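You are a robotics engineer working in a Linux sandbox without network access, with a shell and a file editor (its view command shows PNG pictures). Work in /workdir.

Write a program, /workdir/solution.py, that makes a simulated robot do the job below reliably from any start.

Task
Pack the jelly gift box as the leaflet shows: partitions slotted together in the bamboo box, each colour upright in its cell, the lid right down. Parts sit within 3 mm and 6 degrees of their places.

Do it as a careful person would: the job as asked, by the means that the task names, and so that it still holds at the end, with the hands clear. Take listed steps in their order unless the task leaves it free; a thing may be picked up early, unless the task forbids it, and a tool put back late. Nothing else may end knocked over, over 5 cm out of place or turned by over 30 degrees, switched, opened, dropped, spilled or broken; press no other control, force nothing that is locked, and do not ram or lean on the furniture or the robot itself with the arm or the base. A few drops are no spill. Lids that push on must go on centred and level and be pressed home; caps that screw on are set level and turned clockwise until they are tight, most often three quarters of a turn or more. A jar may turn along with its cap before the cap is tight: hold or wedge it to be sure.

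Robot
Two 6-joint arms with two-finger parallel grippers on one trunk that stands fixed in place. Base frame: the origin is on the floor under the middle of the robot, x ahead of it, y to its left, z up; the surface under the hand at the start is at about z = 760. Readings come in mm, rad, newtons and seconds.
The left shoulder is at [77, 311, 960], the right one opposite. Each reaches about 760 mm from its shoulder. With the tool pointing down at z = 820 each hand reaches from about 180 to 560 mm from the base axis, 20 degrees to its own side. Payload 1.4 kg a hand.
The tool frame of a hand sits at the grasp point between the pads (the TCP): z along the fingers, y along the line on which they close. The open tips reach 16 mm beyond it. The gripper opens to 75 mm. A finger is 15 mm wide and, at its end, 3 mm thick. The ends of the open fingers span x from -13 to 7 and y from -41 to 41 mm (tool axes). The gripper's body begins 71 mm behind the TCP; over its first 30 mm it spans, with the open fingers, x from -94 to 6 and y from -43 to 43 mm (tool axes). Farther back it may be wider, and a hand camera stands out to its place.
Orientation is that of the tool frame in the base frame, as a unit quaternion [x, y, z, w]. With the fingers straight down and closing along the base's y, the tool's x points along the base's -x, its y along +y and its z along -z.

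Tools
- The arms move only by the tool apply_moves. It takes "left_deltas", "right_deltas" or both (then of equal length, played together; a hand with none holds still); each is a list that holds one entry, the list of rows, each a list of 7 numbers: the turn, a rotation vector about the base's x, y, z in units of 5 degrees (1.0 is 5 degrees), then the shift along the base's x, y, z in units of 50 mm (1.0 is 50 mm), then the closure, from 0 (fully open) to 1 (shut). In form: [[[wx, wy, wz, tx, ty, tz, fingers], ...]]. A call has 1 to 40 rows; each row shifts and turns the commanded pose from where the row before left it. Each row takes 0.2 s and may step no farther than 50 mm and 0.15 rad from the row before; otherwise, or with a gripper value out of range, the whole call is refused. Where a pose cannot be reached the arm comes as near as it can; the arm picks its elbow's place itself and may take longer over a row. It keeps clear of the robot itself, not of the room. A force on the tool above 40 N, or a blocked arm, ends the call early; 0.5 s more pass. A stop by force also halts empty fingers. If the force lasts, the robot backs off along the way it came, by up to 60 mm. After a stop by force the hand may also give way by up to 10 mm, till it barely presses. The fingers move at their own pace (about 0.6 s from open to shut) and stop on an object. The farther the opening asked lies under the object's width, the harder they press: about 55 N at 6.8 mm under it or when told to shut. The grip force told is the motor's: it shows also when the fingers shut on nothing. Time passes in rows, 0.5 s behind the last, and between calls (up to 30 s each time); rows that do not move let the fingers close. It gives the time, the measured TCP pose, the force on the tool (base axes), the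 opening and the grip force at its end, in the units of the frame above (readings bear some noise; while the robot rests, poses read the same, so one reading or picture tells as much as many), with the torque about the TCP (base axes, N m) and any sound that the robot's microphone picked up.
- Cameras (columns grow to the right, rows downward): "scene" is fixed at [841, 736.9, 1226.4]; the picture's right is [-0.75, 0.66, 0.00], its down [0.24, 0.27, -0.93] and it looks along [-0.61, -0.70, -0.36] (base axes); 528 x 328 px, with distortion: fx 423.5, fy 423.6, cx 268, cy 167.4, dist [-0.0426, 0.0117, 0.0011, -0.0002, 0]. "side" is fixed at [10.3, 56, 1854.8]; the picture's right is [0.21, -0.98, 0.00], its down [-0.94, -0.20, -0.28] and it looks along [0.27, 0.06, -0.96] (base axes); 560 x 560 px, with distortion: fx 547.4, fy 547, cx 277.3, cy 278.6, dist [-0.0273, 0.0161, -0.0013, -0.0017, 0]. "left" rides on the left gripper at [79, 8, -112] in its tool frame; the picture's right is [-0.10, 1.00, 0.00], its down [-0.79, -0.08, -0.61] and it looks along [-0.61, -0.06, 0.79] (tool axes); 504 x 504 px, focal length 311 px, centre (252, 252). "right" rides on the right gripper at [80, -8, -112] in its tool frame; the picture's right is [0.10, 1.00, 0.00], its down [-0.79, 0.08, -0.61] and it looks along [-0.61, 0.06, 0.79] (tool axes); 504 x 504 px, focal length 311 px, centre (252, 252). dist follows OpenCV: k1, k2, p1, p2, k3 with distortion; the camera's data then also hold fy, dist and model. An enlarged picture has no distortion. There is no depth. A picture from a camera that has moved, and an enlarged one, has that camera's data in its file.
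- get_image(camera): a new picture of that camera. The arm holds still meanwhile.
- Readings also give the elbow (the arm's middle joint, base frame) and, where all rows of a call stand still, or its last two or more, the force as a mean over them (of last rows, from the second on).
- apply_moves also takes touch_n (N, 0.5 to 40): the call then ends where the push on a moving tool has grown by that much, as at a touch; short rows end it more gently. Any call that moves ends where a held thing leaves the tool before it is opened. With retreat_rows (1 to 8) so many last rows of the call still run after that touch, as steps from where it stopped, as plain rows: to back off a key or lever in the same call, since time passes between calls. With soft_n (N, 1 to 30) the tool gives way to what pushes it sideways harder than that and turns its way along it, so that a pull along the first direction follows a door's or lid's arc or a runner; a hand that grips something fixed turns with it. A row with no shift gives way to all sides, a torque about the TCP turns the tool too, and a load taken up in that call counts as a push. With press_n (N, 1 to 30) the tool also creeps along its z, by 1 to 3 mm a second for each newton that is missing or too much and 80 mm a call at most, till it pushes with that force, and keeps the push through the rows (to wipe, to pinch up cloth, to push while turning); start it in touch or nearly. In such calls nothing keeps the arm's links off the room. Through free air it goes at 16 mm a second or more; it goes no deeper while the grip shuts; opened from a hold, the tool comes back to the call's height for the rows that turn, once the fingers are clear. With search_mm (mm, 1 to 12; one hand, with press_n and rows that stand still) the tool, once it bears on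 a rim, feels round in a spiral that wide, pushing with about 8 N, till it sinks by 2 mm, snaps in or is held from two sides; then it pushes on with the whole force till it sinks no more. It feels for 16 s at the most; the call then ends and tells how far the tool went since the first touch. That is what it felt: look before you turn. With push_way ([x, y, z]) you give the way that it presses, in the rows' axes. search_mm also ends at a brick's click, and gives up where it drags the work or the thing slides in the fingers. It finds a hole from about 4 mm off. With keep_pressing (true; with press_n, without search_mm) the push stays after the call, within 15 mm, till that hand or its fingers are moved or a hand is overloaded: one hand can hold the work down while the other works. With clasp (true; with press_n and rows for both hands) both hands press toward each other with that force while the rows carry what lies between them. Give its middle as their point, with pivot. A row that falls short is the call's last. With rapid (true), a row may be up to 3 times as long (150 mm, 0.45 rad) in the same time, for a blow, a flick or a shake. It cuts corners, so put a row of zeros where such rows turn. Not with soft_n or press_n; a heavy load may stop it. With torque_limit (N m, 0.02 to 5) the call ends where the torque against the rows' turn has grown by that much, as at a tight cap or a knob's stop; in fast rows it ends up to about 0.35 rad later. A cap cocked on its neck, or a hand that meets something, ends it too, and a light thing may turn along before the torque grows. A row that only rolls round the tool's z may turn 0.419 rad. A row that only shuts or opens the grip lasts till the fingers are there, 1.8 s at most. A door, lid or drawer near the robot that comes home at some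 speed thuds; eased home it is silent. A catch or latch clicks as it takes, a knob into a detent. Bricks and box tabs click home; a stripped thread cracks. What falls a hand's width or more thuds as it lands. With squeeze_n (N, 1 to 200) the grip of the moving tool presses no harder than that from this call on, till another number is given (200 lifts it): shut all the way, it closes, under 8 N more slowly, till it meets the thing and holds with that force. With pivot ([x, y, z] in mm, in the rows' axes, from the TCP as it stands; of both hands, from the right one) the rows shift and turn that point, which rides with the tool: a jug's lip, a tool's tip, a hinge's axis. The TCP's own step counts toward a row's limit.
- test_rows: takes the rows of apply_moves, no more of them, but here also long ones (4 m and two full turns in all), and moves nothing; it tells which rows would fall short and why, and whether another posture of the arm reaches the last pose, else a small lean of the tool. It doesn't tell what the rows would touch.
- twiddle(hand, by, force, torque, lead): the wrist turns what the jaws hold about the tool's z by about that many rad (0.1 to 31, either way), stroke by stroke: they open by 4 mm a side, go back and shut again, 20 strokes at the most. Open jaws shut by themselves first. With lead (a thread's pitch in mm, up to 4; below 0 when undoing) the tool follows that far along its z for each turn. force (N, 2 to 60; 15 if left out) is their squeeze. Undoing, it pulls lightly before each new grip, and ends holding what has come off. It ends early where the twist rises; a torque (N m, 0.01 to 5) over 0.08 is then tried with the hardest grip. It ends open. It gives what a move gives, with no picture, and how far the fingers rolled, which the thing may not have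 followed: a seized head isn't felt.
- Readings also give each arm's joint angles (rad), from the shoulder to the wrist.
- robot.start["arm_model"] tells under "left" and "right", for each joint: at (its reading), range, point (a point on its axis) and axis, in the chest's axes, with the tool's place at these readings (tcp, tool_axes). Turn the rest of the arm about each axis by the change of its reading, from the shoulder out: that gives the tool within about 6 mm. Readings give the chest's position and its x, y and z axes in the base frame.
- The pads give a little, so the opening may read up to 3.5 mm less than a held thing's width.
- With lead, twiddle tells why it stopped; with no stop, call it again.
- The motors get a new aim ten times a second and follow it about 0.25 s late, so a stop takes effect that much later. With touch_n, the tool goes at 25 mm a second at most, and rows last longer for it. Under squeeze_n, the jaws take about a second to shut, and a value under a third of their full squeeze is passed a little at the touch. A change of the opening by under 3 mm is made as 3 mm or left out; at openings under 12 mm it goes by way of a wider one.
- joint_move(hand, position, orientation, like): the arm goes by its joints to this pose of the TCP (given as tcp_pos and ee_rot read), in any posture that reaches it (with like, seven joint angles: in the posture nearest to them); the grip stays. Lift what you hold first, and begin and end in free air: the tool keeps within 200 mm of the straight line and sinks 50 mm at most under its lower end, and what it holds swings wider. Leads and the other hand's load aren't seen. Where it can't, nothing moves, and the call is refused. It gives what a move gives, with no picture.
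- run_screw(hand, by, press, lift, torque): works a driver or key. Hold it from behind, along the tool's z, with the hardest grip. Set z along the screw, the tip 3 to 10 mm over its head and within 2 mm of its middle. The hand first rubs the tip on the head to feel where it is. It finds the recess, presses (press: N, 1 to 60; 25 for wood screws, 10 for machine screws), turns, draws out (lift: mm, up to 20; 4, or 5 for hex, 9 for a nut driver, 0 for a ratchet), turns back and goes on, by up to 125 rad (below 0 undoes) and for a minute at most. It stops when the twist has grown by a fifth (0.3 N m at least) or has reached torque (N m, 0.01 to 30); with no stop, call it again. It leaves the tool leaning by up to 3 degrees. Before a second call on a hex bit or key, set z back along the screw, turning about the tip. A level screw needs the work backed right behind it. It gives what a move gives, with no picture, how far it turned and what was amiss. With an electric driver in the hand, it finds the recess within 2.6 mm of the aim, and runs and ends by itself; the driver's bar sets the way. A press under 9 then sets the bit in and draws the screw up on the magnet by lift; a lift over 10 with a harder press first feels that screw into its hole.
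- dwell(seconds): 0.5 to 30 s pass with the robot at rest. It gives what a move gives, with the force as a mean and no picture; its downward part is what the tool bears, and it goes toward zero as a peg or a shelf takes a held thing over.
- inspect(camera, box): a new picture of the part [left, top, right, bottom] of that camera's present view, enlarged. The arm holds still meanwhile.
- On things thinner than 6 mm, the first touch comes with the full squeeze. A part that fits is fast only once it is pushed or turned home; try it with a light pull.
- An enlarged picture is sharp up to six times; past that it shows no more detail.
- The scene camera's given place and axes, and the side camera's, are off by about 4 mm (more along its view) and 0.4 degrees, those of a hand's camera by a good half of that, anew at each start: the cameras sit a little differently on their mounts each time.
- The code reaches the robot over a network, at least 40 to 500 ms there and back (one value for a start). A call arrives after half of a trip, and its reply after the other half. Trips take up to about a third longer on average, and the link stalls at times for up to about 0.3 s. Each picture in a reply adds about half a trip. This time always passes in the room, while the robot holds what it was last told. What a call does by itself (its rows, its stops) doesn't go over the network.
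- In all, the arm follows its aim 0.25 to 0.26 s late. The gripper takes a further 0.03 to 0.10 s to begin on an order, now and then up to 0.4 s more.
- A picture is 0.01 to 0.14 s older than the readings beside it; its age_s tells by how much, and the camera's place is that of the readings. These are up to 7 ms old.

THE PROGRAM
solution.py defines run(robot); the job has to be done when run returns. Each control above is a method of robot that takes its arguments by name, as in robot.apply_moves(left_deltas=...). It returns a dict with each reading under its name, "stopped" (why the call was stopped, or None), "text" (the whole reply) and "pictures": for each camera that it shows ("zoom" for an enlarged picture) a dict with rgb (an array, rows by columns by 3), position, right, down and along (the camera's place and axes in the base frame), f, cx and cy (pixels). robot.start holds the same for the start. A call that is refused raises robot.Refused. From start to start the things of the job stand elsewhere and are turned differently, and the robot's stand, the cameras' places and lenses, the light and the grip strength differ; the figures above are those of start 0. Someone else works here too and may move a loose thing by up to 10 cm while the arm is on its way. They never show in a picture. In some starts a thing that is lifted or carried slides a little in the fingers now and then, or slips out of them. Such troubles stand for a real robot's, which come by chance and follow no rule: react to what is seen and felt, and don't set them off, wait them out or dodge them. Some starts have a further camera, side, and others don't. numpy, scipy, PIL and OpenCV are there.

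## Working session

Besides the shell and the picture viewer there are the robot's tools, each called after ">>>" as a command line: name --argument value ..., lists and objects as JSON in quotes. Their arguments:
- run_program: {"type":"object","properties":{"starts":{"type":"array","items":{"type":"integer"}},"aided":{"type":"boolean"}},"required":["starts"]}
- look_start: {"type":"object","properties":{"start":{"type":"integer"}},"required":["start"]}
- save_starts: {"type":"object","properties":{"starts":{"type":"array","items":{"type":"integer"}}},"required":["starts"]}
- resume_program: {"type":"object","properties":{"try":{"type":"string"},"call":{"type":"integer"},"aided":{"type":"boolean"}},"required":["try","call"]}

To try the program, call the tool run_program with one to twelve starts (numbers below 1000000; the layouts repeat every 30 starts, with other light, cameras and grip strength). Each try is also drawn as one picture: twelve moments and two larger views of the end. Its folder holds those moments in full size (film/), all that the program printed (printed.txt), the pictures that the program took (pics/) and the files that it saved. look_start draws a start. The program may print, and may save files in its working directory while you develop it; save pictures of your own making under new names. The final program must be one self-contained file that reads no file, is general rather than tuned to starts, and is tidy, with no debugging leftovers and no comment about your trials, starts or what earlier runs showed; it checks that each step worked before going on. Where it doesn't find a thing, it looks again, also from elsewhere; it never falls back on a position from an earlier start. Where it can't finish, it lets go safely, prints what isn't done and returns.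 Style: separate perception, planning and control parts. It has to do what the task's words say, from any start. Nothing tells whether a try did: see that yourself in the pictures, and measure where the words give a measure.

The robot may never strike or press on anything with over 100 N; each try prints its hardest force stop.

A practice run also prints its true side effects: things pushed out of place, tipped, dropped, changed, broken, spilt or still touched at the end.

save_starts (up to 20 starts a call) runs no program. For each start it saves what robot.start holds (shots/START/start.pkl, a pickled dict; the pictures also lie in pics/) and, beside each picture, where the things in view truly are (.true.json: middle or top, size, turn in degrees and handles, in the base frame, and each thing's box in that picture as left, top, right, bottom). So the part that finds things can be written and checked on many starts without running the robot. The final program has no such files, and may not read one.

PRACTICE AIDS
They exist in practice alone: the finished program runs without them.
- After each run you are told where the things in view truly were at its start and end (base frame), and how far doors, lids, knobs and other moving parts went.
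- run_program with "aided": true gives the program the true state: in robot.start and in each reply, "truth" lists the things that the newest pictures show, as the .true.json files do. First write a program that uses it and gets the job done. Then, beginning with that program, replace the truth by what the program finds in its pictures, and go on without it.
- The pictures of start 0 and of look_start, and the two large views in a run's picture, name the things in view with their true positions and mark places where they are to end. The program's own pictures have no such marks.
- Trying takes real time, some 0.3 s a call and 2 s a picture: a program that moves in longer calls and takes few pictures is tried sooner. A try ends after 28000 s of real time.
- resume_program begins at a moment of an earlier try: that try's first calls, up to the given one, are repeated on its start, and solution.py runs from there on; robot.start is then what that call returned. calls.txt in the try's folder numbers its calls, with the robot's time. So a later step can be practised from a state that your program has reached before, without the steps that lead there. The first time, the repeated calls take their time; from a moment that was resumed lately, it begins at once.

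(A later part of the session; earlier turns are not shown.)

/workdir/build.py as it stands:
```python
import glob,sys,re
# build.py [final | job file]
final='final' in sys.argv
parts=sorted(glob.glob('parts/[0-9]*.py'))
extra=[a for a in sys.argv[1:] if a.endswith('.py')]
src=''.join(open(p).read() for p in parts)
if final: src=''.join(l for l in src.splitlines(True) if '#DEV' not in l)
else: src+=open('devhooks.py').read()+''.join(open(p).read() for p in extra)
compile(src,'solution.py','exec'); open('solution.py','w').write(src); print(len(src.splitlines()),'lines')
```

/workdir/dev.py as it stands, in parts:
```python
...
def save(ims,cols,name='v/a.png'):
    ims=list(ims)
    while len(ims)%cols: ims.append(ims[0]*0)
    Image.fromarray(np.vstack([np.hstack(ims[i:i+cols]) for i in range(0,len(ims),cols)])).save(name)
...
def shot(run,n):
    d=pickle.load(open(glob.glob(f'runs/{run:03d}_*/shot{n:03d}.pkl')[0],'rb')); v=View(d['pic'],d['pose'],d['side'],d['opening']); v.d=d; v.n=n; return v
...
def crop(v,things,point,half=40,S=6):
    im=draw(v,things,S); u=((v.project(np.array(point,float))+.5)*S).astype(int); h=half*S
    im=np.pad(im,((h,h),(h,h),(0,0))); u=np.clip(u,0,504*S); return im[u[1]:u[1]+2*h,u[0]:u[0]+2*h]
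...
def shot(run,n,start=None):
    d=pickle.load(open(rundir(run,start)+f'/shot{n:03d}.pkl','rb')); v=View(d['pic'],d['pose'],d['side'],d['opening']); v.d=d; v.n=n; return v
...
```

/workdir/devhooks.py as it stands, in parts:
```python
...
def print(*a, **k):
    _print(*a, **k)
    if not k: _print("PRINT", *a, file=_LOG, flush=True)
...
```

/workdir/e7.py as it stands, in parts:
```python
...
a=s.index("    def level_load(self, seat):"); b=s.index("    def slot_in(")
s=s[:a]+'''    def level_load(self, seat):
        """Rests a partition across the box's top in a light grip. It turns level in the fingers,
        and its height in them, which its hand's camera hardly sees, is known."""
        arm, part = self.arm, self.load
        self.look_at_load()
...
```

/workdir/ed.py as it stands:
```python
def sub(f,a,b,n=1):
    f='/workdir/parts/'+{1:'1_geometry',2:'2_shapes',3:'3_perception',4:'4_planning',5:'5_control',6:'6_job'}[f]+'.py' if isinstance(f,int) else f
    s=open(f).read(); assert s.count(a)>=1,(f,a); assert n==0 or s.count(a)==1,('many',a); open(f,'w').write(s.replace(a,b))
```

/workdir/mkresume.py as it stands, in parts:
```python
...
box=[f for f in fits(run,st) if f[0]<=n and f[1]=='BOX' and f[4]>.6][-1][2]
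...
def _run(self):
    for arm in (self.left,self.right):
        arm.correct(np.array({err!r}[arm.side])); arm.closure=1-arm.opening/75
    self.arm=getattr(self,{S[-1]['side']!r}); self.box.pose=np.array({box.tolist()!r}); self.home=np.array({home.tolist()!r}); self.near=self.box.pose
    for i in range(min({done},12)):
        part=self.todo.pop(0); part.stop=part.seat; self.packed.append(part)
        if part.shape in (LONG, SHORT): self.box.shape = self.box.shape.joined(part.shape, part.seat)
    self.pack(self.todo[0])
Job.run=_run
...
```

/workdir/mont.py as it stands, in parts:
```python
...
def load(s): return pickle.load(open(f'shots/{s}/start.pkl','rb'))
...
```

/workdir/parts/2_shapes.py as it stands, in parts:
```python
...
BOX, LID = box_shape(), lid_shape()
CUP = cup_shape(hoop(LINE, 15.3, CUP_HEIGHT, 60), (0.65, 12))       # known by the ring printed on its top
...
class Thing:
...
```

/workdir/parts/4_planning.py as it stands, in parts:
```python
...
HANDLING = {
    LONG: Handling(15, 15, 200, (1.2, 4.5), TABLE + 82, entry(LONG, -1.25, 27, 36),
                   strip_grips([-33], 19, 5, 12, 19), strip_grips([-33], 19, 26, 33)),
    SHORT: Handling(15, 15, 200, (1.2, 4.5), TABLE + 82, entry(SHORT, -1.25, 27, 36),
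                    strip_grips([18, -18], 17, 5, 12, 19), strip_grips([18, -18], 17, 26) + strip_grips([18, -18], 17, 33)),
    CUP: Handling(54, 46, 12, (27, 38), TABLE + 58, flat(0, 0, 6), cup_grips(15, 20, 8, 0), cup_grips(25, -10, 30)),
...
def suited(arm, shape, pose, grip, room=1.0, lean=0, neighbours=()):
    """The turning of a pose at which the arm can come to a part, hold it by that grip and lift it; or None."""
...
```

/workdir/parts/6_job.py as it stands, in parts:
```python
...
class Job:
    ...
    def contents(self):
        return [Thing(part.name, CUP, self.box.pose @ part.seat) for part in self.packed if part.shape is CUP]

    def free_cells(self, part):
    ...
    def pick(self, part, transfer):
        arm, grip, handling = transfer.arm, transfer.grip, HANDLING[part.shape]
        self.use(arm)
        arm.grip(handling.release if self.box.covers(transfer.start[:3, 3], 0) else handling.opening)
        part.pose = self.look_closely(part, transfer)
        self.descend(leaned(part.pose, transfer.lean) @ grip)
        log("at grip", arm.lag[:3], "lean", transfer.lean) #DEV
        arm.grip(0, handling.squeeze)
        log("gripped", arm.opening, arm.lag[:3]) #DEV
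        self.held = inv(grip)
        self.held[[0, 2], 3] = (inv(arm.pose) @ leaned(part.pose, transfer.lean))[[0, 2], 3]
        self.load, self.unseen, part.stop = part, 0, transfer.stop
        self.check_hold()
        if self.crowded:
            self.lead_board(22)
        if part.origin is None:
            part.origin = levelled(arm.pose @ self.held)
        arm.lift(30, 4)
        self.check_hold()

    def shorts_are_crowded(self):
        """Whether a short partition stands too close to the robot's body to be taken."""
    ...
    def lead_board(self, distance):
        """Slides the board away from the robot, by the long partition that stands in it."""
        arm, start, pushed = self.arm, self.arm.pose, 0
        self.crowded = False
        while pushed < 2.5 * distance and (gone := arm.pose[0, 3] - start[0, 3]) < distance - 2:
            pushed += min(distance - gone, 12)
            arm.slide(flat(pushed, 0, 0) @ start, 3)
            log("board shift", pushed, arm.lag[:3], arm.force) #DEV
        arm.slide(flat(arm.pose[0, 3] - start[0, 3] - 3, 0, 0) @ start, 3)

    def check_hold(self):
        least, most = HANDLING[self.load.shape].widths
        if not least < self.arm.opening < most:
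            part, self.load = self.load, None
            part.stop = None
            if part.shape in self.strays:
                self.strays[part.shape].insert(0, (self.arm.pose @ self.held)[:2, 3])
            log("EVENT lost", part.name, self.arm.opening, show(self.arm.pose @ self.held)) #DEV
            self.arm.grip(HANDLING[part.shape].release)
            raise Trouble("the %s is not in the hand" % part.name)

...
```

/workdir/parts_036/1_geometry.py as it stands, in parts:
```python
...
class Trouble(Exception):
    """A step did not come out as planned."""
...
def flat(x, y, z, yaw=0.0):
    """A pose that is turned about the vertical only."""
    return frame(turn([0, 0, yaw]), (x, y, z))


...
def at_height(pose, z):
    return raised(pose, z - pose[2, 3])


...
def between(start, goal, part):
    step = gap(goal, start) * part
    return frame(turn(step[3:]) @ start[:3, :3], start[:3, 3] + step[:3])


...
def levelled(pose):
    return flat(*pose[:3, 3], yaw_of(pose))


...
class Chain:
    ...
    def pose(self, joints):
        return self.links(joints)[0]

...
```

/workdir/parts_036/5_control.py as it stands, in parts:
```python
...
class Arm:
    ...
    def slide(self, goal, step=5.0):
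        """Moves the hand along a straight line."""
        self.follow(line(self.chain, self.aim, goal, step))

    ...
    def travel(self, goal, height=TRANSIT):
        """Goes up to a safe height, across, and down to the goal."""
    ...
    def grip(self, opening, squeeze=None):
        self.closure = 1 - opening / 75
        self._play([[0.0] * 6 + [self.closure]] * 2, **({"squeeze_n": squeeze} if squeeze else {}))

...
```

>>> resume_program --try "036_start70" --call 449 --aided true

```text
start 70: the program ran to its end; ended at 1024 s after 77 calls; force stops 0; side effects: none; picture: runs/038_start70/film.png
truly, at the start (base frame, mm): bamboo box middle [508.0, -11.0, 773.0], turned -88.0 degrees; jelly cup middle [359.0, 337.0, 783.0], turned -91.0 degrees; jelly cup middle [358.0, 270.0, 783.0], turned -51.0 degrees; jelly cup middle [356.0, 203.0, 783.0], turned -11.0 degrees; jelly cup middle [426.0, 336.0, 783.0], turned 29.0 degrees; jelly cup middle [423.0, 202.0, 783.0], turned 109.0 degrees; jelly cup middle [493.0, 335.0, 783.0], turned 149.0 degrees; jelly cup middle [492.0, 268.0, 783.0], turned -171.0 degrees; jelly cup middle [490.0, 201.0, 783.0], turned -131.0 degrees; long partition middle [432.0, -270.0, 777.0], turned -91.0 degrees; short partition middle [330.0, -267.0, 777.0], turned -91.0 degrees; short partition middle [364.0, -268.0, 777.0], turned -91.0 degrees; short partition middle [398.0, -269.0, 777.0], turned -91.0 degrees; clear lid middle [537.0, -272.0, 799.0], turned -91.0 degrees; blue jelly cup middle [425.0, 269.0, 783.0], turned 69.0 degrees; jelly tray middle [425.0, 269.0, 766.0], turned -91.0 degrees
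truly, at the end (base frame, mm): bamboo box middle [391.0, 2.0, 773.0], turned -92.0 degrees; jelly cup middle [418.0, 29.0, 784.0], turned -138.0 degrees; jelly cup middle [420.0, 80.0, 784.0], turned -78.0 degrees; jelly cup middle [415.0, -76.0, 784.0], turned -39.0 degrees; jelly cup middle [367.0, 29.0, 784.0], turned -20.0 degrees; jelly cup middle [364.0, -22.0, 784.0], turned 76.0 degrees; jelly cup middle [367.0, 81.0, 784.0], turned 107.0 degrees; jelly cup middle [416.0, -24.0, 784.0], turned 149.0 degrees; jelly cup middle [363.0, -74.0, 784.0], turned -170.0 degrees; long partition middle [392.0, 2.0, 776.0], turned -92.0 degrees; short partition middle [390.0, -51.0, 776.0], turned 178.0 degrees; short partition middle [392.0, 2.0, 776.0], turned 178.0 degrees; short partition middle [393.0, 54.0, 776.0], turned 178.0 degrees; clear lid middle [391.0, 3.0, 798.0], turned -92.0 degrees; blue jelly cup middle [425.0, 269.0, 783.0], turned 69.0 degrees; jelly tray middle [425.0, 269.0, 766.0], turned -91.0 degrees
Trying again: test: let go on purpose
While backing off: the lid is not in the hand
```

```bash
cd /workdir && python - <<'E'
from ed import sub
sub(6,'''        self.check_hold()
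        if self.crowded:
            self.lead_board(22)
        if part.origin is None:
            part.origin = levelled(arm.pose @ self.held)
''','''        if part.origin is None:
            part.origin = part.pose
        self.check_hold()
        if self.crowded:
            self.lead_board(22)
''')
sub(6,'''        arm.slide(flat(arm.pose[0, 3] - start[0, 3] - 3, 0, 0) @ start, 3)
''','''        arm.slide(flat(arm.pose[0, 3] - start[0, 3] - 3, 0, 0) @ start, 3)
        self.load.origin = arm.pose @ self.held
''')
sub(6,'''    def check_hold(self):
''','''    def note_loss(self, part, pose):
        part.stop = None
        if part.shape in self.strays:
            self.strays[part.shape].insert(0, pose[:2, 3])

    def check_hold(self):
''')
sub(6,'''            part.stop = None
            if part.shape in self.strays:
                self.strays[part.shape].insert(0, (self.arm.pose @ self.held)[:2, 3])
''','''            self.note_loss(part, self.arm.pose @ self.held)
''')
sub(6,'''        part.stop = None
        raise Trouble("the %s is not in the box"''','''        self.note_loss(part, stop)
        raise Trouble("the %s is not in the box"''')
sub(6,'''        return [Thing(part.name, CUP, self.box.pose @ part.seat) for part in self.packed if part.shape is CUP]
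''','''        cups = [part for part in self.packed if part.shape is CUP and part.stop is not None]
        return [Thing(cup.name, CUP, self.box.pose @ cup.seat) for cup in cups]
''')
E
cat > drop.py <<'E'

SHARES=[0.35,0.8,1.0,0.9]
_carry=Job.carry_over; _n=[]
def _drop(self):
    if self.load not in _n and len(_n)<len(SHARES):
        SHARE=SHARES[len(_n)]; _n.append(self.load); arm,part=self.arm,self.load; h=HANDLING[part.shape]
        seat=suited(arm,part.shape,self.box.pose@part.stop,inv(self.held),room=0.35)
        above=at_height(seat@h.hover,h.carry_height)@inv(self.held)
        arm.travel(between(at_height(arm.pose,above[2,3]),above,SHARE),above[2,3])
        arm.grip(h.release); arm.robot.dwell(seconds=1); arm.grip(h.release)
        raise Trouble("test: let go on purpose")
    return _carry(self)
Job.carry_over=_drop
E
sed -i 's/    self.pack(self.todo\[0\])/    while self.todo[0].shape is CUP or not _n:\n        self.pack(self.todo[0]); self.packed.append(self.todo.pop(0))\n        if len(_n)>=len(SHARES): break/' mkresume.py
python mkresume.py 36 70 "green cup 0" drop.py
```

```text
1716 lines
try 036_start70 call 276
```

>>> resume_program --try "036_start70" --call 276 --aided true

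```text
start 70: the program ran to its end; ended at 1211 s after 345 calls; force stops 0; side effects: none; picture: runs/039_start70/film.png
truly, at the start (base frame, mm): bamboo box middle [508.0, -11.0, 773.0], turned -88.0 degrees; jelly cup middle [359.0, 337.0, 783.0], turned -91.0 degrees; jelly cup middle [358.0, 270.0, 783.0], turned -51.0 degrees; jelly cup middle [356.0, 203.0, 783.0], turned -11.0 degrees; jelly cup middle [426.0, 336.0, 783.0], turned 29.0 degrees; jelly cup middle [423.0, 202.0, 783.0], turned 109.0 degrees; jelly cup middle [493.0, 335.0, 783.0], turned 149.0 degrees; jelly cup middle [492.0, 268.0, 783.0], turned -171.0 degrees; jelly cup middle [490.0, 201.0, 783.0], turned -131.0 degrees; long partition middle [432.0, -270.0, 777.0], turned -91.0 degrees; short partition middle [330.0, -267.0, 777.0], turned -91.0 degrees; short partition middle [364.0, -268.0, 777.0], turned -91.0 degrees; short partition middle [398.0, -269.0, 777.0], turned -91.0 degrees; clear lid middle [537.0, -272.0, 799.0], turned -91.0 degrees; blue jelly cup middle [425.0, 269.0, 783.0], turned 69.0 degrees; jelly tray middle [425.0, 269.0, 766.0], turned -91.0 degrees
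truly, at the end (base frame, mm): bamboo box middle [391.0, 2.0, 773.0], turned -92.0 degrees; jelly cup middle [365.0, -23.0, 784.0], turned -147.0 degrees; jelly cup middle [358.0, 270.0, 783.0], turned -51.0 degrees; jelly cup middle [415.0, -76.0, 784.0], turned -39.0 degrees; jelly cup middle [416.0, -23.0, 784.0], turned -21.0 degrees; jelly cup middle [362.0, 36.0, 781.0], turned 94.0 degrees; jelly cup middle [493.0, 334.0, 783.0], turned 149.0 degrees; jelly cup middle [469.0, 134.0, 776.0], turned 177.0 degrees; jelly cup middle [363.0, -74.0, 784.0], turned -170.0 degrees; long partition middle [391.0, 2.0, 776.0], turned -92.0 degrees; short partition middle [390.0, -50.0, 776.0], turned 178.0 degrees; short partition middle [391.0, 1.0, 776.0], turned 178.0 degrees; short partition middle [393.0, 54.0, 776.0], turned 178.0 degrees; clear lid middle [537.0, -272.0, 799.0], turned -91.0 degrees; blue jelly cup middle [425.0, 269.0, 783.0], turned 69.0 degrees; jelly tray middle [425.0, 269.0, 766.0], turned -91.0 degrees
Trying again: test: let go on purpose
While backing off: the green cup is not in the hand
Trying again: test: let go on purpose
While backing off: the orange cup is not in the hand
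Trying again: no orange cup was found within reach
Trying again: no orange cup was found within reach
Trying again: no orange cup was found within reach
Trying again: no orange cup was found within reach
Trying again: no orange cup was found within reach
Trying again: no orange cup was found within reach
Trying again: no orange cup was found within reach
Trying again: no orange cup was found within reach
Stopped: the orange cup could not be packed
Not packed: orange cup, green cup, purple cup, red cup, lid
```

```bash
cd /workdir && grep -v "stroke\|held moved" runs/039_start70/log.txt | cut -c1-150 | head -70; python - <<'E'
from dev import *
import re
for n in range(0,40):
    try: v=shot(39,n,70)
    except: break
    T=[(t['centre'],t['tilt']) for t in v.d['truth'] if 'cup' in t['name'] and t['tilt']>5]
    if T: print(n,T)
E
```

```text
===== green cup 0
    #0 CUP [410.  281.  762.5   0.    0.    0. ] 1.00 60 err [-15.   12.   -1.5] yaw 69.0 tilt 0 
    #0 CUP [409.3 348.2 762.9  -0.    0.   -0. ] 1.00 60 err [-16.7  12.2  -1.1] yaw 29.0 tilt 0 
    #0 CUP [476.8 281.6 762.7   0.    0.1   0. ] 1.00 60 err [-15.1  13.6  -1.3] yaw -171.0 tilt 0 
    #0 CUP [476.4 348.7 762.5  -0.    0.1  -0. ] 1.00 60 err [-16.6  14.8  -1.5] yaw 149.0 tilt 0 
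    #0 CUP [410.5 214.1 763.2   0.    0.    0. ] 0.72 43 err [-12.5  12.1  -0.8] yaw 109.0 tilt 0 
    #0 CUP [342.7 280.4 763.9  -0.   -0.    0. ] 1.00 25 err [-15.3  10.4  -0.1] yaw -51.0 tilt 0 
    #1 CUP [475.3 349.3 761.8   0.1   0.1   0. ] 1.00 60 err [-17.7  15.3  -2.2] yaw 149.0 tilt 0 
    #1 CUP [409.6 214.1 761.    0.1   0.1   0. ] 1.00 60 err [-13.3  12.   -3. ] yaw 109.0 tilt 0 
    #1 CUP [476.2 282.1 761.1   0.1   0.1   0. ] 1.00 60 err [-15.8  14.   -2.9] yaw -171.0 tilt 0 
    #1 CUP [408.9 281.3 761.7   0.    0.1   0. ] 1.00 60 err [-16.1  12.3  -2.3] yaw 69.0 tilt 0 
    #1 CUP [407.9 348.3 762.6   0.    0.    0. ] 1.00 44 err [-18.1  12.3  -1.4] yaw 29.0 tilt 0 
    #1 CUP [476.3 282.  760.9   0.    0.1  -2.5] 1.00 60 err [-15.6  14.   -3.1] yaw -171.0 tilt 0 
at grip [0.9 0.4 0.1] lean 0
gripped 33.1 [1.9 0.6 3. ]
PRINT Trying again: test: let go on purpose
EVENT lost green cup 46.0 [456.6 176.8 843.7   0.4   0.3 -15.8]
PRINT While backing off: the green cup is not in the hand
===== green cup 1
fallen [('orange', array([411.6, 214.2, 763.2,   0.3,   0.9,   1. ]))]
    #4 CUP [408.8 280.6 762.5  -0.    0.1  -0. ] 1.00 60 err [-16.1  11.6  -1.5] yaw 69.0 tilt 0 
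    #4 CUP [409.6 213.6 761.9  -0.    0.1  -0. ] 1.00 60 err [-13.4  11.6  -2.1] yaw 109.0 tilt 0 
    #4 CUP [341.2 347.3 763.1  -0.    0.   -0. ] 1.00 60 err [-17.8  10.3  -0.9] yaw -91.0 tilt 0 
    #4 CUP [408.2 347.7 762.8  -0.    0.1  -0. ] 1.00 57 err [-17.8  11.7  -1.2] yaw 29.0 tilt 0 
    #4 CUP [341.9 280.1 762.9  -0.    0.   -0. ] 1.00 60 err [-16.1  10.1  -1.1] yaw -51.0 tilt 0 
    #4 CUP [474.9 348.1 762.5  -0.1   0.1  -0. ] 1.00 60 err [-18.1  14.1  -1.5] yaw 149.0 tilt 0 
    #5 CUP [407.1 347.1 761.3   0.1   0.2   0. ] 1.00 60 err [-18.8  11.1  -2.7] yaw 29.0 tilt 0 
    #5 CUP [339.8 346.5 762.1   0.    0.1   0. ] 1.00 60 err [-19.2   9.4  -1.9] yaw -91.0 tilt 0 
    #5 CUP [340.5 279.1 761.2   0.1   0.1   0. ] 0.83 50 err [-17.4   9.1  -2.8] yaw -51.0 tilt 0 
    #5 CUP [474.2 347.8 760.8   0.1   0.2   0. ] 1.00 60 err [-18.7  13.7  -3.2] yaw 149.0 tilt 0 
    #5 CUP [407.7 279.9 760.7   0.1   0.2   0. ] 1.00 60 err [-17.2  10.8  -3.3] yaw 69.0 tilt 0 
    #5 CUP [407.3 347.1 761.1  -0.    0.1   7.8] 1.00 60 err [-18.7  11.1  -2.9] yaw 29.0 tilt 0 
at grip [0.6 0.2 0.6] lean 0
gripped 33.1 [2.  0.3 2.3]
    #6 CUP [414.6 -18.  818.5  -0.5   0.5 -42. ] 1.00 44 err [-1.3  8.2 -1.5] yaw -21.0 tilt 0 
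    #6 BOX [387.5  11.1 760.6  -0.2   0.4 -90.3] 0.99 289 err [-3.4  9.2  1.1] yaw -92.0 tilt 0 
line up 14.5 [ 2.7 -1.9 53.  -0.3 -0.1 -0.2]
    #7 CUP [413.3 -14.5 771.   -0.4   0.2 -41.7] 1.00 44 err [-2.6  7.6 -1. ] yaw -21.0 tilt 0 
    #7 BOX [386.2  10.9 760.1  -0.1   0.3 -90.3] 1.00 263 err [-4.7  8.9  0.6] yaw -92.0 tilt 0 
line up 1.4 [ 0.4  1.3  6.  -0.1 -0.2  0. ]
    #8 CUP [411.9 -14.3 771.1  -0.1   0.5 -41.7] 1.00 44 err [-3.   7.8 -1.9] yaw -21.0 tilt 1 
    #8 BOX [386.5  10.8 760.   -0.1   0.4 -90.3] 0.99 268 err [-4.4  8.8  0.5] yaw -92.0 tilt 0 
line up 1.2 [-1.2  0.4  6.2 -0.1  0.1  0.1]
lowered [-0.7  0.6 -2.5  2.1 -2.3  1.9] [-0.8  1.5  2.7]
    #9 BOX [386.3  10.6 760.   -0.2   0.4 -90.4] 1.00 265 err [-4.6  8.6  0.5] yaw -92.0 tilt 0 
    #9 CUP [411.6 -14.9 764.9  -0.3   0.5 -41.9] 0.95 41 err [-4.2  8.1 -0.1] yaw -21.0 tilt 1 
standing [-0.9  0.1 -0.  -0.1  0.  -0.1]
    #10 BOX [388.   10.7 759.4   0.1   0.2 -90.3] 0.94 244 err [-3.   8.7 -0.1] yaw -92.0 tilt 0 
    #10 CUP [413.5 -13.4 764.2  -0.1   0.  -90.3] 1.00 60 err [-2.5  9.6 -0.8] yaw -21.0 tilt 0 
seated 2.2 0.1 [-2.  -0.4  0.   0.1 -0.2 -0. ]
===== orange cup 0
fallen [('orange', array([411.6, 213.9, 764.9,   0.3,   0.4,   5.1]))]
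    #13 CUP [409.6 280.2 762.2   0.    0.1   0. ] 1.00 60 err [-15.3  11.2  -1.8] yaw 69.0 tilt 0 
    #13 CUP [404.5 215.1 767.8  -0.1  -0.2   0. ] 0.77 46 err [-18.6  13.2   3.8] yaw 109.0 tilt 0 
    #13 CUP [342.2 279.4 763.4  -0.    0.   -0. ] 1.00 32 err [-15.8   9.4  -0.6] yaw -51.0 tilt 0 
    #13 CUP [410.4 280.4 761.4   0.1  -0.1  -0. ] 1.00 60 err [-14.6  11.4  -2.6] yaw 69.0 tilt 0 
    #13 CUP [343.  279.7 761.6   0.1  -0.   -0. ] 1.00 33 err [-15.    9.7  -2.4] yaw -51.0 tilt 0 
    #13 CUP [412.3 212.4 759.6   0.   -0.   -0. ] 0.65 39 err [-10.7  10.4  -4.4] yaw 109.0 tilt 0 
    #13 CUP [406.4 214.7 764.3   0.3   0.3 -13.8] 0.47 28 err [-16.5  12.6   0.3] yaw 109.0 tilt 0 
    #13 SHINY_CUP [408.4 213.8 763.8   0.3   0.4 -13.8] 1.00 60 err [-14.4  11.7  -0.2] yaw 109.0 tilt 0 
at grip [0.3 0.5 0.1] lean 0
gripped 33.1 [ 1.5 -0.2  2.2]
PRINT Trying again: test: let go on purpose
EVENT lost orange cup 46.0 [373.4  30.7 843.2   0.2  -0.2 -39.3]
PRINT While backing off: the orange cup is not in the hand
===== orange cup 1
fallen []
fallen []
    #18 CUP [341.3 347.6 763.   -0.    0.   -0. ] 1.00 60 err [-17.6  10.6  -1. ] yaw -91.0 tilt 0 
    #18 CUP [342.  280.4 762.7  -0.    0.   -0. ] 1.00 60 err [-16.   10.4  -1.3] yaw -51.0 tilt 0 
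2 [([470.0, 134.0, 777.0], 87)]
3 [([470.0, 134.0, 777.0], 87)]
4 [([470.0, 134.0, 777.0], 87)]
5 [([470.0, 134.0, 777.0], 87)]
6 [([470.0, 134.0, 777.0], 87)]
7 [([470.0, 134.0, 777.0], 87)]
8 [([470.0, 134.0, 777.0], 87)]
9 [([470.0, 134.0, 777.0], 87)]
10 [([469.0, 134.0, 776.0], 87)]
11 [([469.0, 134.0, 776.0], 87)]
12 [([469.0, 134.0, 776.0], 87)]
13 [([469.0, 134.0, 776.0], 87)]
14 [([362.0, 36.0, 781.0], 87), ([469.0, 134.0, 776.0], 87)]
15 [([362.0, 36.0, 781.0], 87), ([469.0, 134.0, 776.0], 87)]
16 [([362.0, 36.0, 781.0], 87), ([469.0, 134.0, 776.0], 87)]
17 [([362.0, 36.0, 781.0], 87), ([469.0, 134.0, 776.0], 87)]
18 [([362.0, 36.0, 781.0], 87), ([469.0, 134.0, 776.0], 87)]
19 [([362.0, 36.0, 781.0], 87), ([469.0, 134.0, 776.0], 87)]
20 [([362.0, 36.0, 781.0], 87), ([469.0, 134.0, 776.0], 87)]
21 [([362.0, 36.0, 781.0], 87), ([469.0, 134.0, 776.0], 87)]
22 [([362.0, 36.0, 781.0], 87), ([469.0, 134.0, 776.0], 87)]
23 [([362.0, 36.0, 781.0], 87), ([469.0, 134.0, 776.0], 87)]
24 [([362.0, 36.0, 781.0], 87), ([469.0, 134.0, 776.0], 87)]
25 [([362.0, 36.0, 781.0], 87), ([469.0, 134.0, 776.0], 87)]
26 [([362.0, 36.0, 781.0], 87), ([469.0, 134.0, 776.0], 87)]
27 [([362.0, 36.0, 781.0], 87), ([469.0, 134.0, 776.0], 87)]
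28 [([362.0, 36.0, 781.0], 87), ([469.0, 134.0, 776.0], 87)]
29 [([362.0, 36.0, 781.0], 87), ([469.0, 134.0, 776.0], 87)]
30 [([362.0, 36.0, 781.0], 87), ([469.0, 134.0, 776.0], 87)]
31 [([362.0, 36.0, 781.0], 87), ([469.0, 134.0, 776.0], 87)]
32 [([362.0, 36.0, 781.0], 87), ([469.0, 134.0, 776.0], 87)]
33 [([362.0, 36.0, 781.0], 87), ([469.0, 134.0, 776.0], 87)]
34 [([362.0, 36.0, 781.0], 87), ([469.0, 134.0, 776.0], 87)]
35 [([362.0, 36.0, 781.0], 87), ([469.0, 134.0, 776.0], 87)]
36 [([362.0, 36.0, 781.0], 87), ([469.0, 134.0, 776.0], 87)]
37 [([362.0, 36.0, 781.0], 87), ([469.0, 134.0, 776.0], 87)]
38 [([362.0, 36.0, 781.0], 87), ([469.0, 134.0, 776.0], 87)]
39 [([362.0, 36.0, 781.0], 87), ([469.0, 134.0, 776.0], 87)]
```

```bash
cd /workdir && cat > drop.py <<'E'

SHARES=[0.93,1.0,0.45]
_carry=Job.carry_over; _n=[]
def _drop(self):
    if self.load.shape is LID and len(_n)<len(SHARES):
        SHARE=SHARES[len(_n)]; _n.append(self.load); arm,part=self.arm,self.load; h=HANDLING[part.shape]
        seat=suited(arm,part.shape,self.box.pose@part.stop,inv(self.held),room=0.35)
        above=at_height(seat@h.hover,h.carry_height)@inv(self.held)
        arm.travel(between(at_height(arm.pose,above[2,3]),above,SHARE),above[2,3])
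        arm.grip(h.release); arm.robot.dwell(seconds=1); arm.grip(h.release)
        raise Trouble("test: let go on purpose")
    return _carry(self)
Job.carry_over=_drop
E
python mkresume.py 36 70 "lid 0" drop.py
```

```text
1716 lines
try 036_start70 call 449
```

>>> resume_program --try "036_start70" --call 449 --aided true

```text
start 70: the program ran to its end; ended at 1285 s after 221 calls; force stops 0; side effects: none; picture: runs/040_start70/film.png
truly, at the start (base frame, mm): bamboo box middle [508.0, -11.0, 773.0], turned -88.0 degrees; jelly cup middle [359.0, 337.0, 783.0], turned -91.0 degrees; jelly cup middle [358.0, 270.0, 783.0], turned -51.0 degrees; jelly cup middle [356.0, 203.0, 783.0], turned -11.0 degrees; jelly cup middle [426.0, 336.0, 783.0], turned 29.0 degrees; jelly cup middle [423.0, 202.0, 783.0], turned 109.0 degrees; jelly cup middle [493.0, 335.0, 783.0], turned 149.0 degrees; jelly cup middle [492.0, 268.0, 783.0], turned -171.0 degrees; jelly cup middle [490.0, 201.0, 783.0], turned -131.0 degrees; long partition middle [432.0, -270.0, 777.0], turned -91.0 degrees; short partition middle [330.0, -267.0, 777.0], turned -91.0 degrees; short partition middle [364.0, -268.0, 777.0], turned -91.0 degrees; short partition middle [398.0, -269.0, 777.0], turned -91.0 degrees; clear lid middle [537.0, -272.0, 799.0], turned -91.0 degrees; blue jelly cup middle [425.0, 269.0, 783.0], turned 69.0 degrees; jelly tray middle [425.0, 269.0, 766.0], turned -91.0 degrees
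truly, at the end (base frame, mm): bamboo box middle [391.0, 2.0, 773.0], turned -92.0 degrees; jelly cup middle [419.0, 28.0, 784.0], turned -138.0 degrees; jelly cup middle [418.0, 79.0, 784.0], turned -74.0 degrees; jelly cup middle [414.0, -76.0, 784.0], turned -39.0 degrees; jelly cup middle [367.0, 29.0, 784.0], turned -20.0 degrees; jelly cup middle [364.0, -22.0, 784.0], turned 76.0 degrees; jelly cup middle [367.0, 82.0, 784.0], turned 107.0 degrees; jelly cup middle [417.0, -26.0, 784.0], turned 150.0 degrees; jelly cup middle [363.0, -74.0, 784.0], turned -170.0 degrees; long partition middle [392.0, 2.0, 776.0], turned -92.0 degrees; short partition middle [390.0, -50.0, 776.0], turned 178.0 degrees; short partition middle [392.0, 2.0, 776.0], turned 178.0 degrees; short partition middle [393.0, 54.0, 776.0], turned 178.0 degrees; clear lid middle [392.0, 3.0, 798.0], turned -92.0 degrees; blue jelly cup middle [425.0, 269.0, 783.0], turned 69.0 degrees; jelly tray middle [425.0, 269.0, 766.0], turned -91.0 degrees
Trying again: test: let go on purpose
While backing off: the lid is not in the hand
Trying again: test: let go on purpose
While backing off: the lid is not in the hand
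Trying again: test: let go on purpose
While backing off: the lid is not in the hand
```

```bash
cd /workdir && grep -v "stroke\|held moved\|CUP\|BOX" runs/040_start70/log.txt | grep -v "cup 0" | cut -c1-150 | head -90
```

```text
===== lid 0
    #0 LID [ 539.  -261.5  763.4   -0.2    0.8  -89.7] 0.91 71 err [ 2.5 10.6 -2.1] yaw -91.0 tilt 0 
    #1 LID [ 539.2 -261.1  763.7   -0.4    0.2  -89.7] 1.00 74 err [ 2.3 11.2 -1.8] yaw -91.0 tilt 0 
at grip [-0.3 -0.7  0. ] lean 0
gripped 46.7 [ 0.2 -0.2  2. ]
PRINT Trying again: test: let go on purpose
EVENT lost lid 69.7 [398.2  -8.  848.9  -0.   -0.2 -90.4]
PRINT While backing off: the lid is not in the hand
===== lid 1
fallen [(None, array([396. ,  -1.2, 784.7,   5.3,  11.1, -89.1]))]
    #4 LID [396.6  -1.  783.6   5.7  11.2 -89.1] 0.81 63 err [-3.9  9.8 -1.7] yaw -91.0 tilt 13 
at grip [ 0.6 -1.1 -0.2] lean 0
gripped 46.7 [ 0.5 -0.1  3.1]
seated 0.9 0.2 [-0.7 -0.5 -0.1 -0.2 -0.2  0. ]
seated 1.1 0.2 [-0.9 -0.2 -0.1 -0.1 -0.2  0. ]
seated 1.7 0.1 [-1.3 -0.9 -0.1 -0.  -0.2  0. ]
seated 1.2 0.1 [-1.1 -0.3 -0.1 -0.1 -0.1  0. ]
seated 1.4 0.1 [-1.   0.8 -0.  -0.1 -0.1  0. ]
seated 0.8 0.1 [-0.7  0.2 -0.1 -0.  -0.1  0. ]
seated 1.1 0.1 [-0.2 -1.1 -0.1 -0.  -0.1  0. ]
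seated 1.7 0.1 [-1.3 -0.8 -0.1 -0.  -0.2  0. ]
===== lid 2
    #13 LID [ 540.9 -261.5  764.7    0.2    0.   -89.5] 0.86 50 err [ 2.9 10.4 -0.8] yaw -91.0 tilt 0 
    #14 LID [ 540.4 -260.7  763.7   -0.2   -0.1  -89.3] 1.00 74 err [ 2.4 11.4 -1.8] yaw -91.0 tilt 0 
at grip [-0.7 -0.6 -0.1] lean 0
gripped 46.7 [-0.  -0.9  1.7]
PRINT Trying again: test: let go on purpose
EVENT lost lid 69.7 [389.5  13.8 848.2   0.3  -0.2 -90.3]
PRINT While backing off: the lid is not in the hand
===== lid 3
fallen [(None, array([387.4,  12. , 763.9,  -0.9,  -1.2, -90.5]))]
    #17 LID [386.1  11.3 764.6  -0.7  -1.8 -89.8] 0.71 60 err [-6.   9.7  0.1] yaw -91.0 tilt 0 
at grip [ 1.2  0.6 -0.3] lean 0
gripped 46.7 [2.4 1.7 4.2]
seated 0.9 0.1 [-0.8 -0.4 -0.1 -0.1 -0.1  0. ]
seated 1.0 0.2 [-0.8 -0.3 -0.1 -0.2 -0.3  0. ]
seated 1.7 0.1 [-1.3 -0.9 -0.1  0.  -0.2 -0. ]
seated 1.3 0.1 [-1.1 -0.4 -0.1 -0.  -0.2  0. ]
seated 1.2 0.1 [-0.9  0.5 -0.  -0.1 -0.1  0. ]
seated 0.9 0.1 [-0.7  0.3 -0.1 -0.1 -0.2  0. ]
seated 1.5 0.1 [-0.1 -1.5 -0.1  0.  -0.  -0. ]
seated 1.6 0.1 [-1.3 -0.7 -0.1 -0.  -0.2  0. ]
===== lid 4
    #26 LID [ 539.7 -261.   764.1   -0.1    0.5  -89.4] 0.90 76 err [ 3.  12.1 -1.4] yaw -91.0 tilt 0 
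    #27 LID [ 539.6 -260.9  763.9   -0.3    0.1  -89.5] 0.99 74 err [ 2.6 12.2 -1.6] yaw -91.0 tilt 0 
at grip [-0.4 -0.8 -1.5] lean 0
gripped 46.7 [-0.6 -0.  -0.4]
PRINT Trying again: test: let go on purpose
EVENT lost lid 69.7 [ 474.1 -136.   848.8   -0.2   -0.3  -90.1]
PRINT While backing off: the lid is not in the hand
===== lid 5
fallen [(None, array([ 461.6, -133.6,  785.1,    1.7,   20.3,  -95.3]))]
    #30 LID [ 461.9 -133.5  784.9    1.7   20.1  -95.5] 1.00 68 err [-0.6 10.5 -1.6] yaw -97.0 tilt 20 
at grip [-0.1 -0.7 -0.1] lean 0
gripped 46.7 [ 0.8 -0.7  4.2]
seated 1.0 0.2 [-0.7 -0.7 -0.1 -0.2 -0.2  0. ]
seated 1.0 0.2 [-0.9 -0.3 -0.1 -0.2 -0.2  0. ]
seated 2.8 0.2 [-2.1 -1.7 -0.1 -0.  -0.3  0. ]
at grip [-0.4  0.9  0.2] lean 0
gripped 32.9 [ 0.8 -0.4  3.3]
===== green cup 1
line up 14.0 [-4.5 -2.2 49.6  0.4  0.7  0.2]
line up 1.2 [ 1.   0.6  7.  -0.2 -0.1  0.2]
line up 0.8 [ 0.1 -0.8  6.5 -0.   0.   0. ]
lowered [-1.2  0.9 -2.7  3.   1.8 -1.1] [-0.6 -0.8  3.5]
standing [ 0.9 -0.8 -0.  -0.  -0.1  0. ]
line up 0.6 [ 0.3 -0.5  5.5  0.1  0.4  0.1]
lowered [-0.7  1.  -2.6 -3.7 -1.6  5.9] [-0.8 -0.9  2.4]
standing [ 1.5  0.9 -0.   0.1  0.2 -0.2]
line up 1.5 [ 0.2  1.4  4.8  0.1  0.6 -0.1]
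line up 1.3 [ 1.   0.4  8.5 -0.2 -0.2  0. ]
line up 0.7 [ 0.7 -0.1  6.7 -0.   0.1  0.1]
lowered [ 0.2  0.9 -3.2 -0.   0.3  0.6] [ 2.2 -0.8  3.9]
standing [ 1.  -0.3 -0.  -0.  -0.   0.1]
seated 1.0 0.1 [ 0.5  0.8 -0.  -0.   0.1 -0. ]
seated 1.2 0.2 [-1.2 -0.4 -0.1 -0.1  0.1 -0. ]
seated 1.0 0.1 [-0.8  0.7 -0.  -0.1  0.1 -0. ]
seated 0.8 0.1 [-0.7  0.4 -0.1 -0.1  0.1 -0. ]
seated 1.6 0.1 [ 0.2 -1.6 -0.1  0.   0.1  0. ]
seated 1.5 0.1 [-1.4 -0.5 -0.   0.  -0.  -0. ]
===== lid 6
    #51 LID [ 539.3 -260.3  764.4    0.3   -0.1  -90. ] 0.85 50 err [ 2.3 11.5 -1.1] yaw -92.0 tilt 0 
    #52 LID [ 538.8 -260.1  763.4   -0.2   -0.3  -89.8] 1.00 74 err [ 1.7 12.  -2.1] yaw -92.0 tilt 0 
at grip [ 0.2 -0.4 -0.1] lean 0
gripped 46.7 [ 0.5 -0.6  2. ]
    #53 LID [386.6  10.5 816.7  -0.3   0.3 -90.2] 0.89 63 err [-4.2  9.7 -0.8] yaw -92.0 tilt 1 
line up 6.6 [ 0.8 -0.1 51.6 -0.2 -0.3 -0. ]
    #54 LID [387.6  11.7 797.3   0.   -0.2 -90.1] 0.87 62 err [-4.6  9.7 -1.2] yaw -92.0 tilt 0 
line up 1.4 [-0.2  1.1 32.6  0.3  0.   0. ]
    #55 LID [386.6  12.  794.2   0.1   0.1 -90.5] 0.90 64 err [-4.3  9.9 -1.3] yaw -92.0 tilt 0 
```

View /workdir/runs/036_start65/film.png

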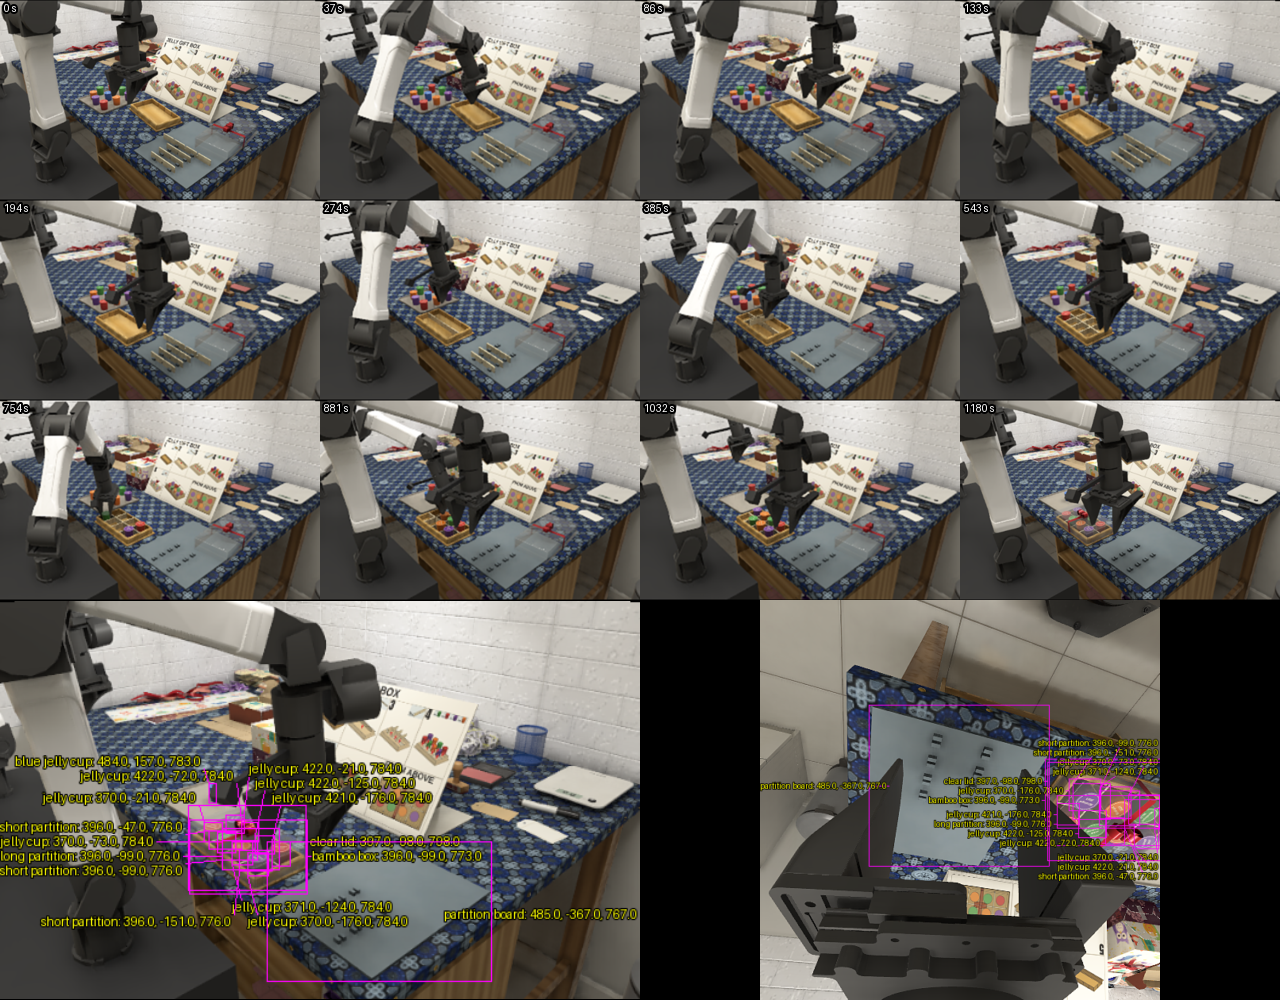

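```bash
cd /workdir && ls runs/036_start65/film; cat runs/036_start65/printed.txt | cut -c1-300; awk 'length>120 && !/#DEV/ {print FILENAME": "FNR": "length}' parts/*.py
```

```text
00_0s.png
01_37s.png
02_86s.png
03_133s.png
04_194s.png
05_274s.png
06_385s.png
07_543s.png
08_754s.png
09_881s.png
10_1032s.png
11_1180s.png
Trying again: the orange cup is not seen in the hand
Trying again: the right arm stopped: stopped in row 14 (right hand): the held thing left the tool; the commanded pose is now the measured one
While backing off: the lid is not in the hand
parts/4_planning.py: 145: 124
parts/6_job.py: 135: 125
parts/6_job.py: 183: 125
```

```bash
cd /workdir && cat > leaf.py <<'E'
from PIL import Image, ImageDraw
import glob,sys
D={}
for r in sys.argv[1:]:
    for d in sorted(glob.glob(f'runs/{int(r):03d}_start*')): D[int(d.split('start')[1])%30]=d
ims=[]
for k in sorted(D):
    f=sorted(glob.glob(D[k]+'/film/*.png'))
    im=Image.open(f[3]).convert('RGB'); w,h=im.size
    im=im.crop((int(w*.4),int(h*.08),int(w*.85),int(h*.66))).resize((320,260),Image.LANCZOS); ImageDraw.Draw(im).text((3,3),str(k),fill='red'); ims.append(im)
W=Image.new('RGB',(320*5,260*((len(ims)+4)//5)))
for i,im in enumerate(ims): W.paste(im,(i%5*320,i//5*260))
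W.save('v/a.png'); print(len(ims),w,h)
E
python leaf.py 32 34 35 36
```

```text
20 640 400
```

View /workdir/v/a.png

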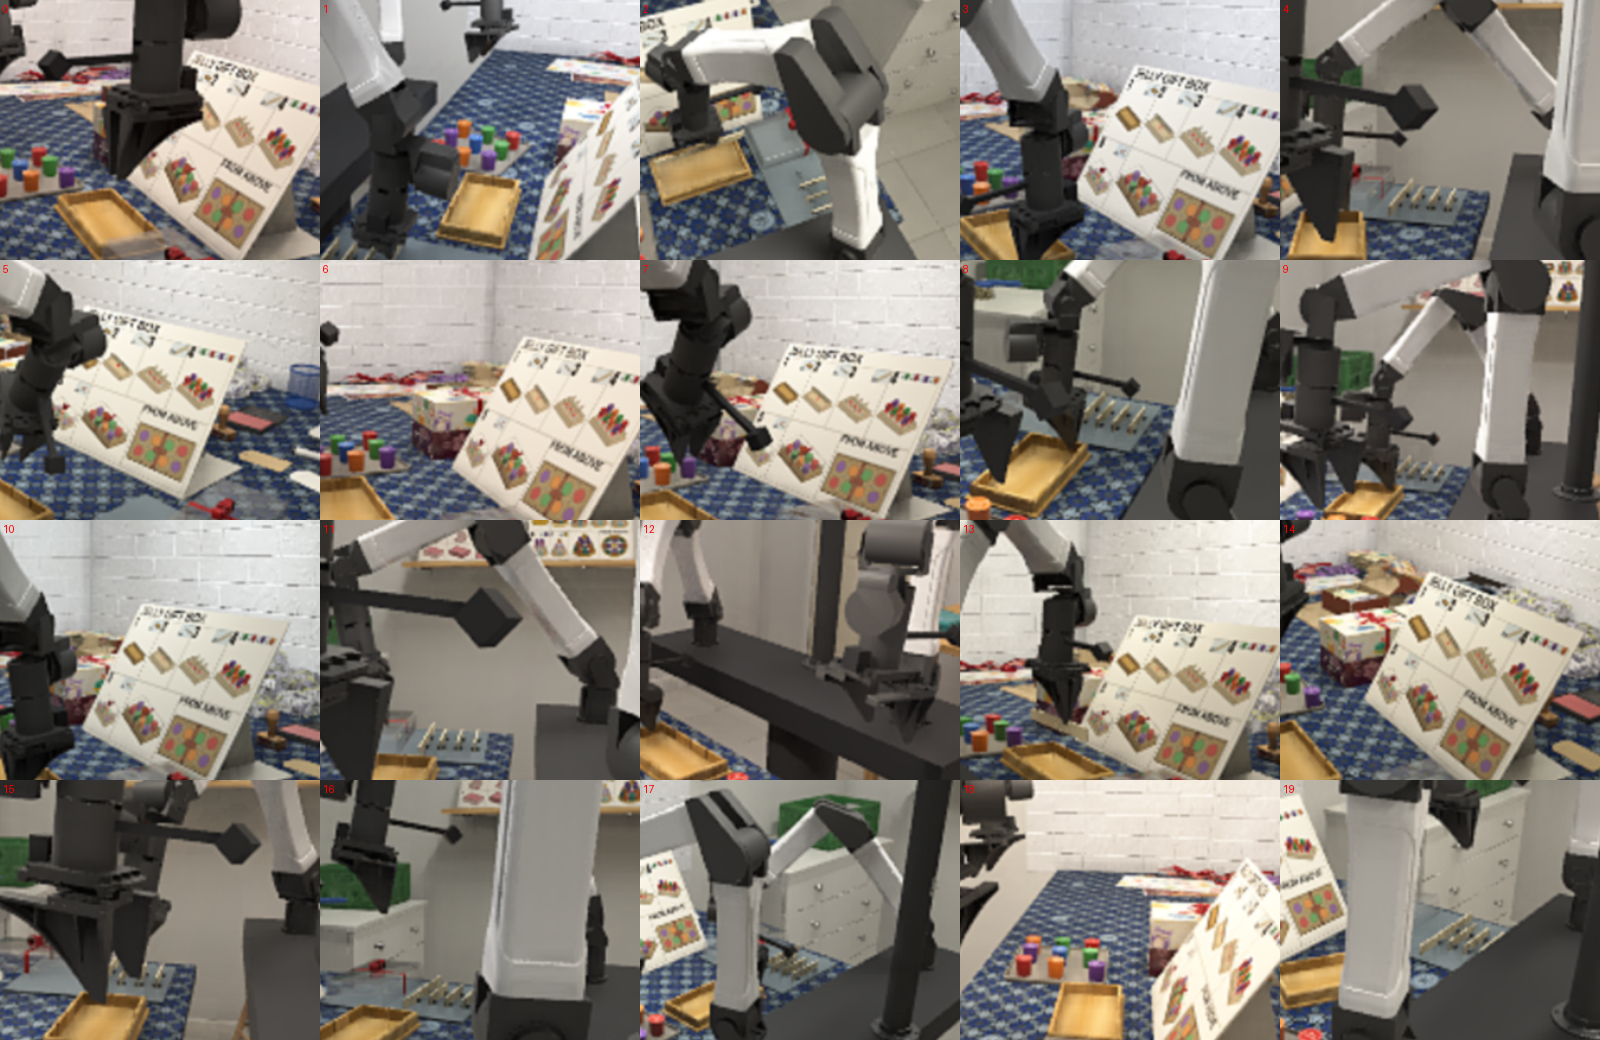

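```bash
cd /workdir && python - <<'E'
from dev import *
ims=[]
for n in range(0,16):
    v=shot(36,n,70); im=np.ascontiguousarray(v.rgb.astype(np.uint8)[:400]); cv2.putText(im,str(n),(5,18),0,.6,(255,255,0),2); ims.append(cv2.resize(im,None,fx=.7,fy=.7,interpolation=cv2.INTER_AREA))
save(ims,4)
E
ls runs/036_start70/pics | head -5
```

```text
000_left.json
000_left.png
000_right.json
000_right.png
000_scene.json
```

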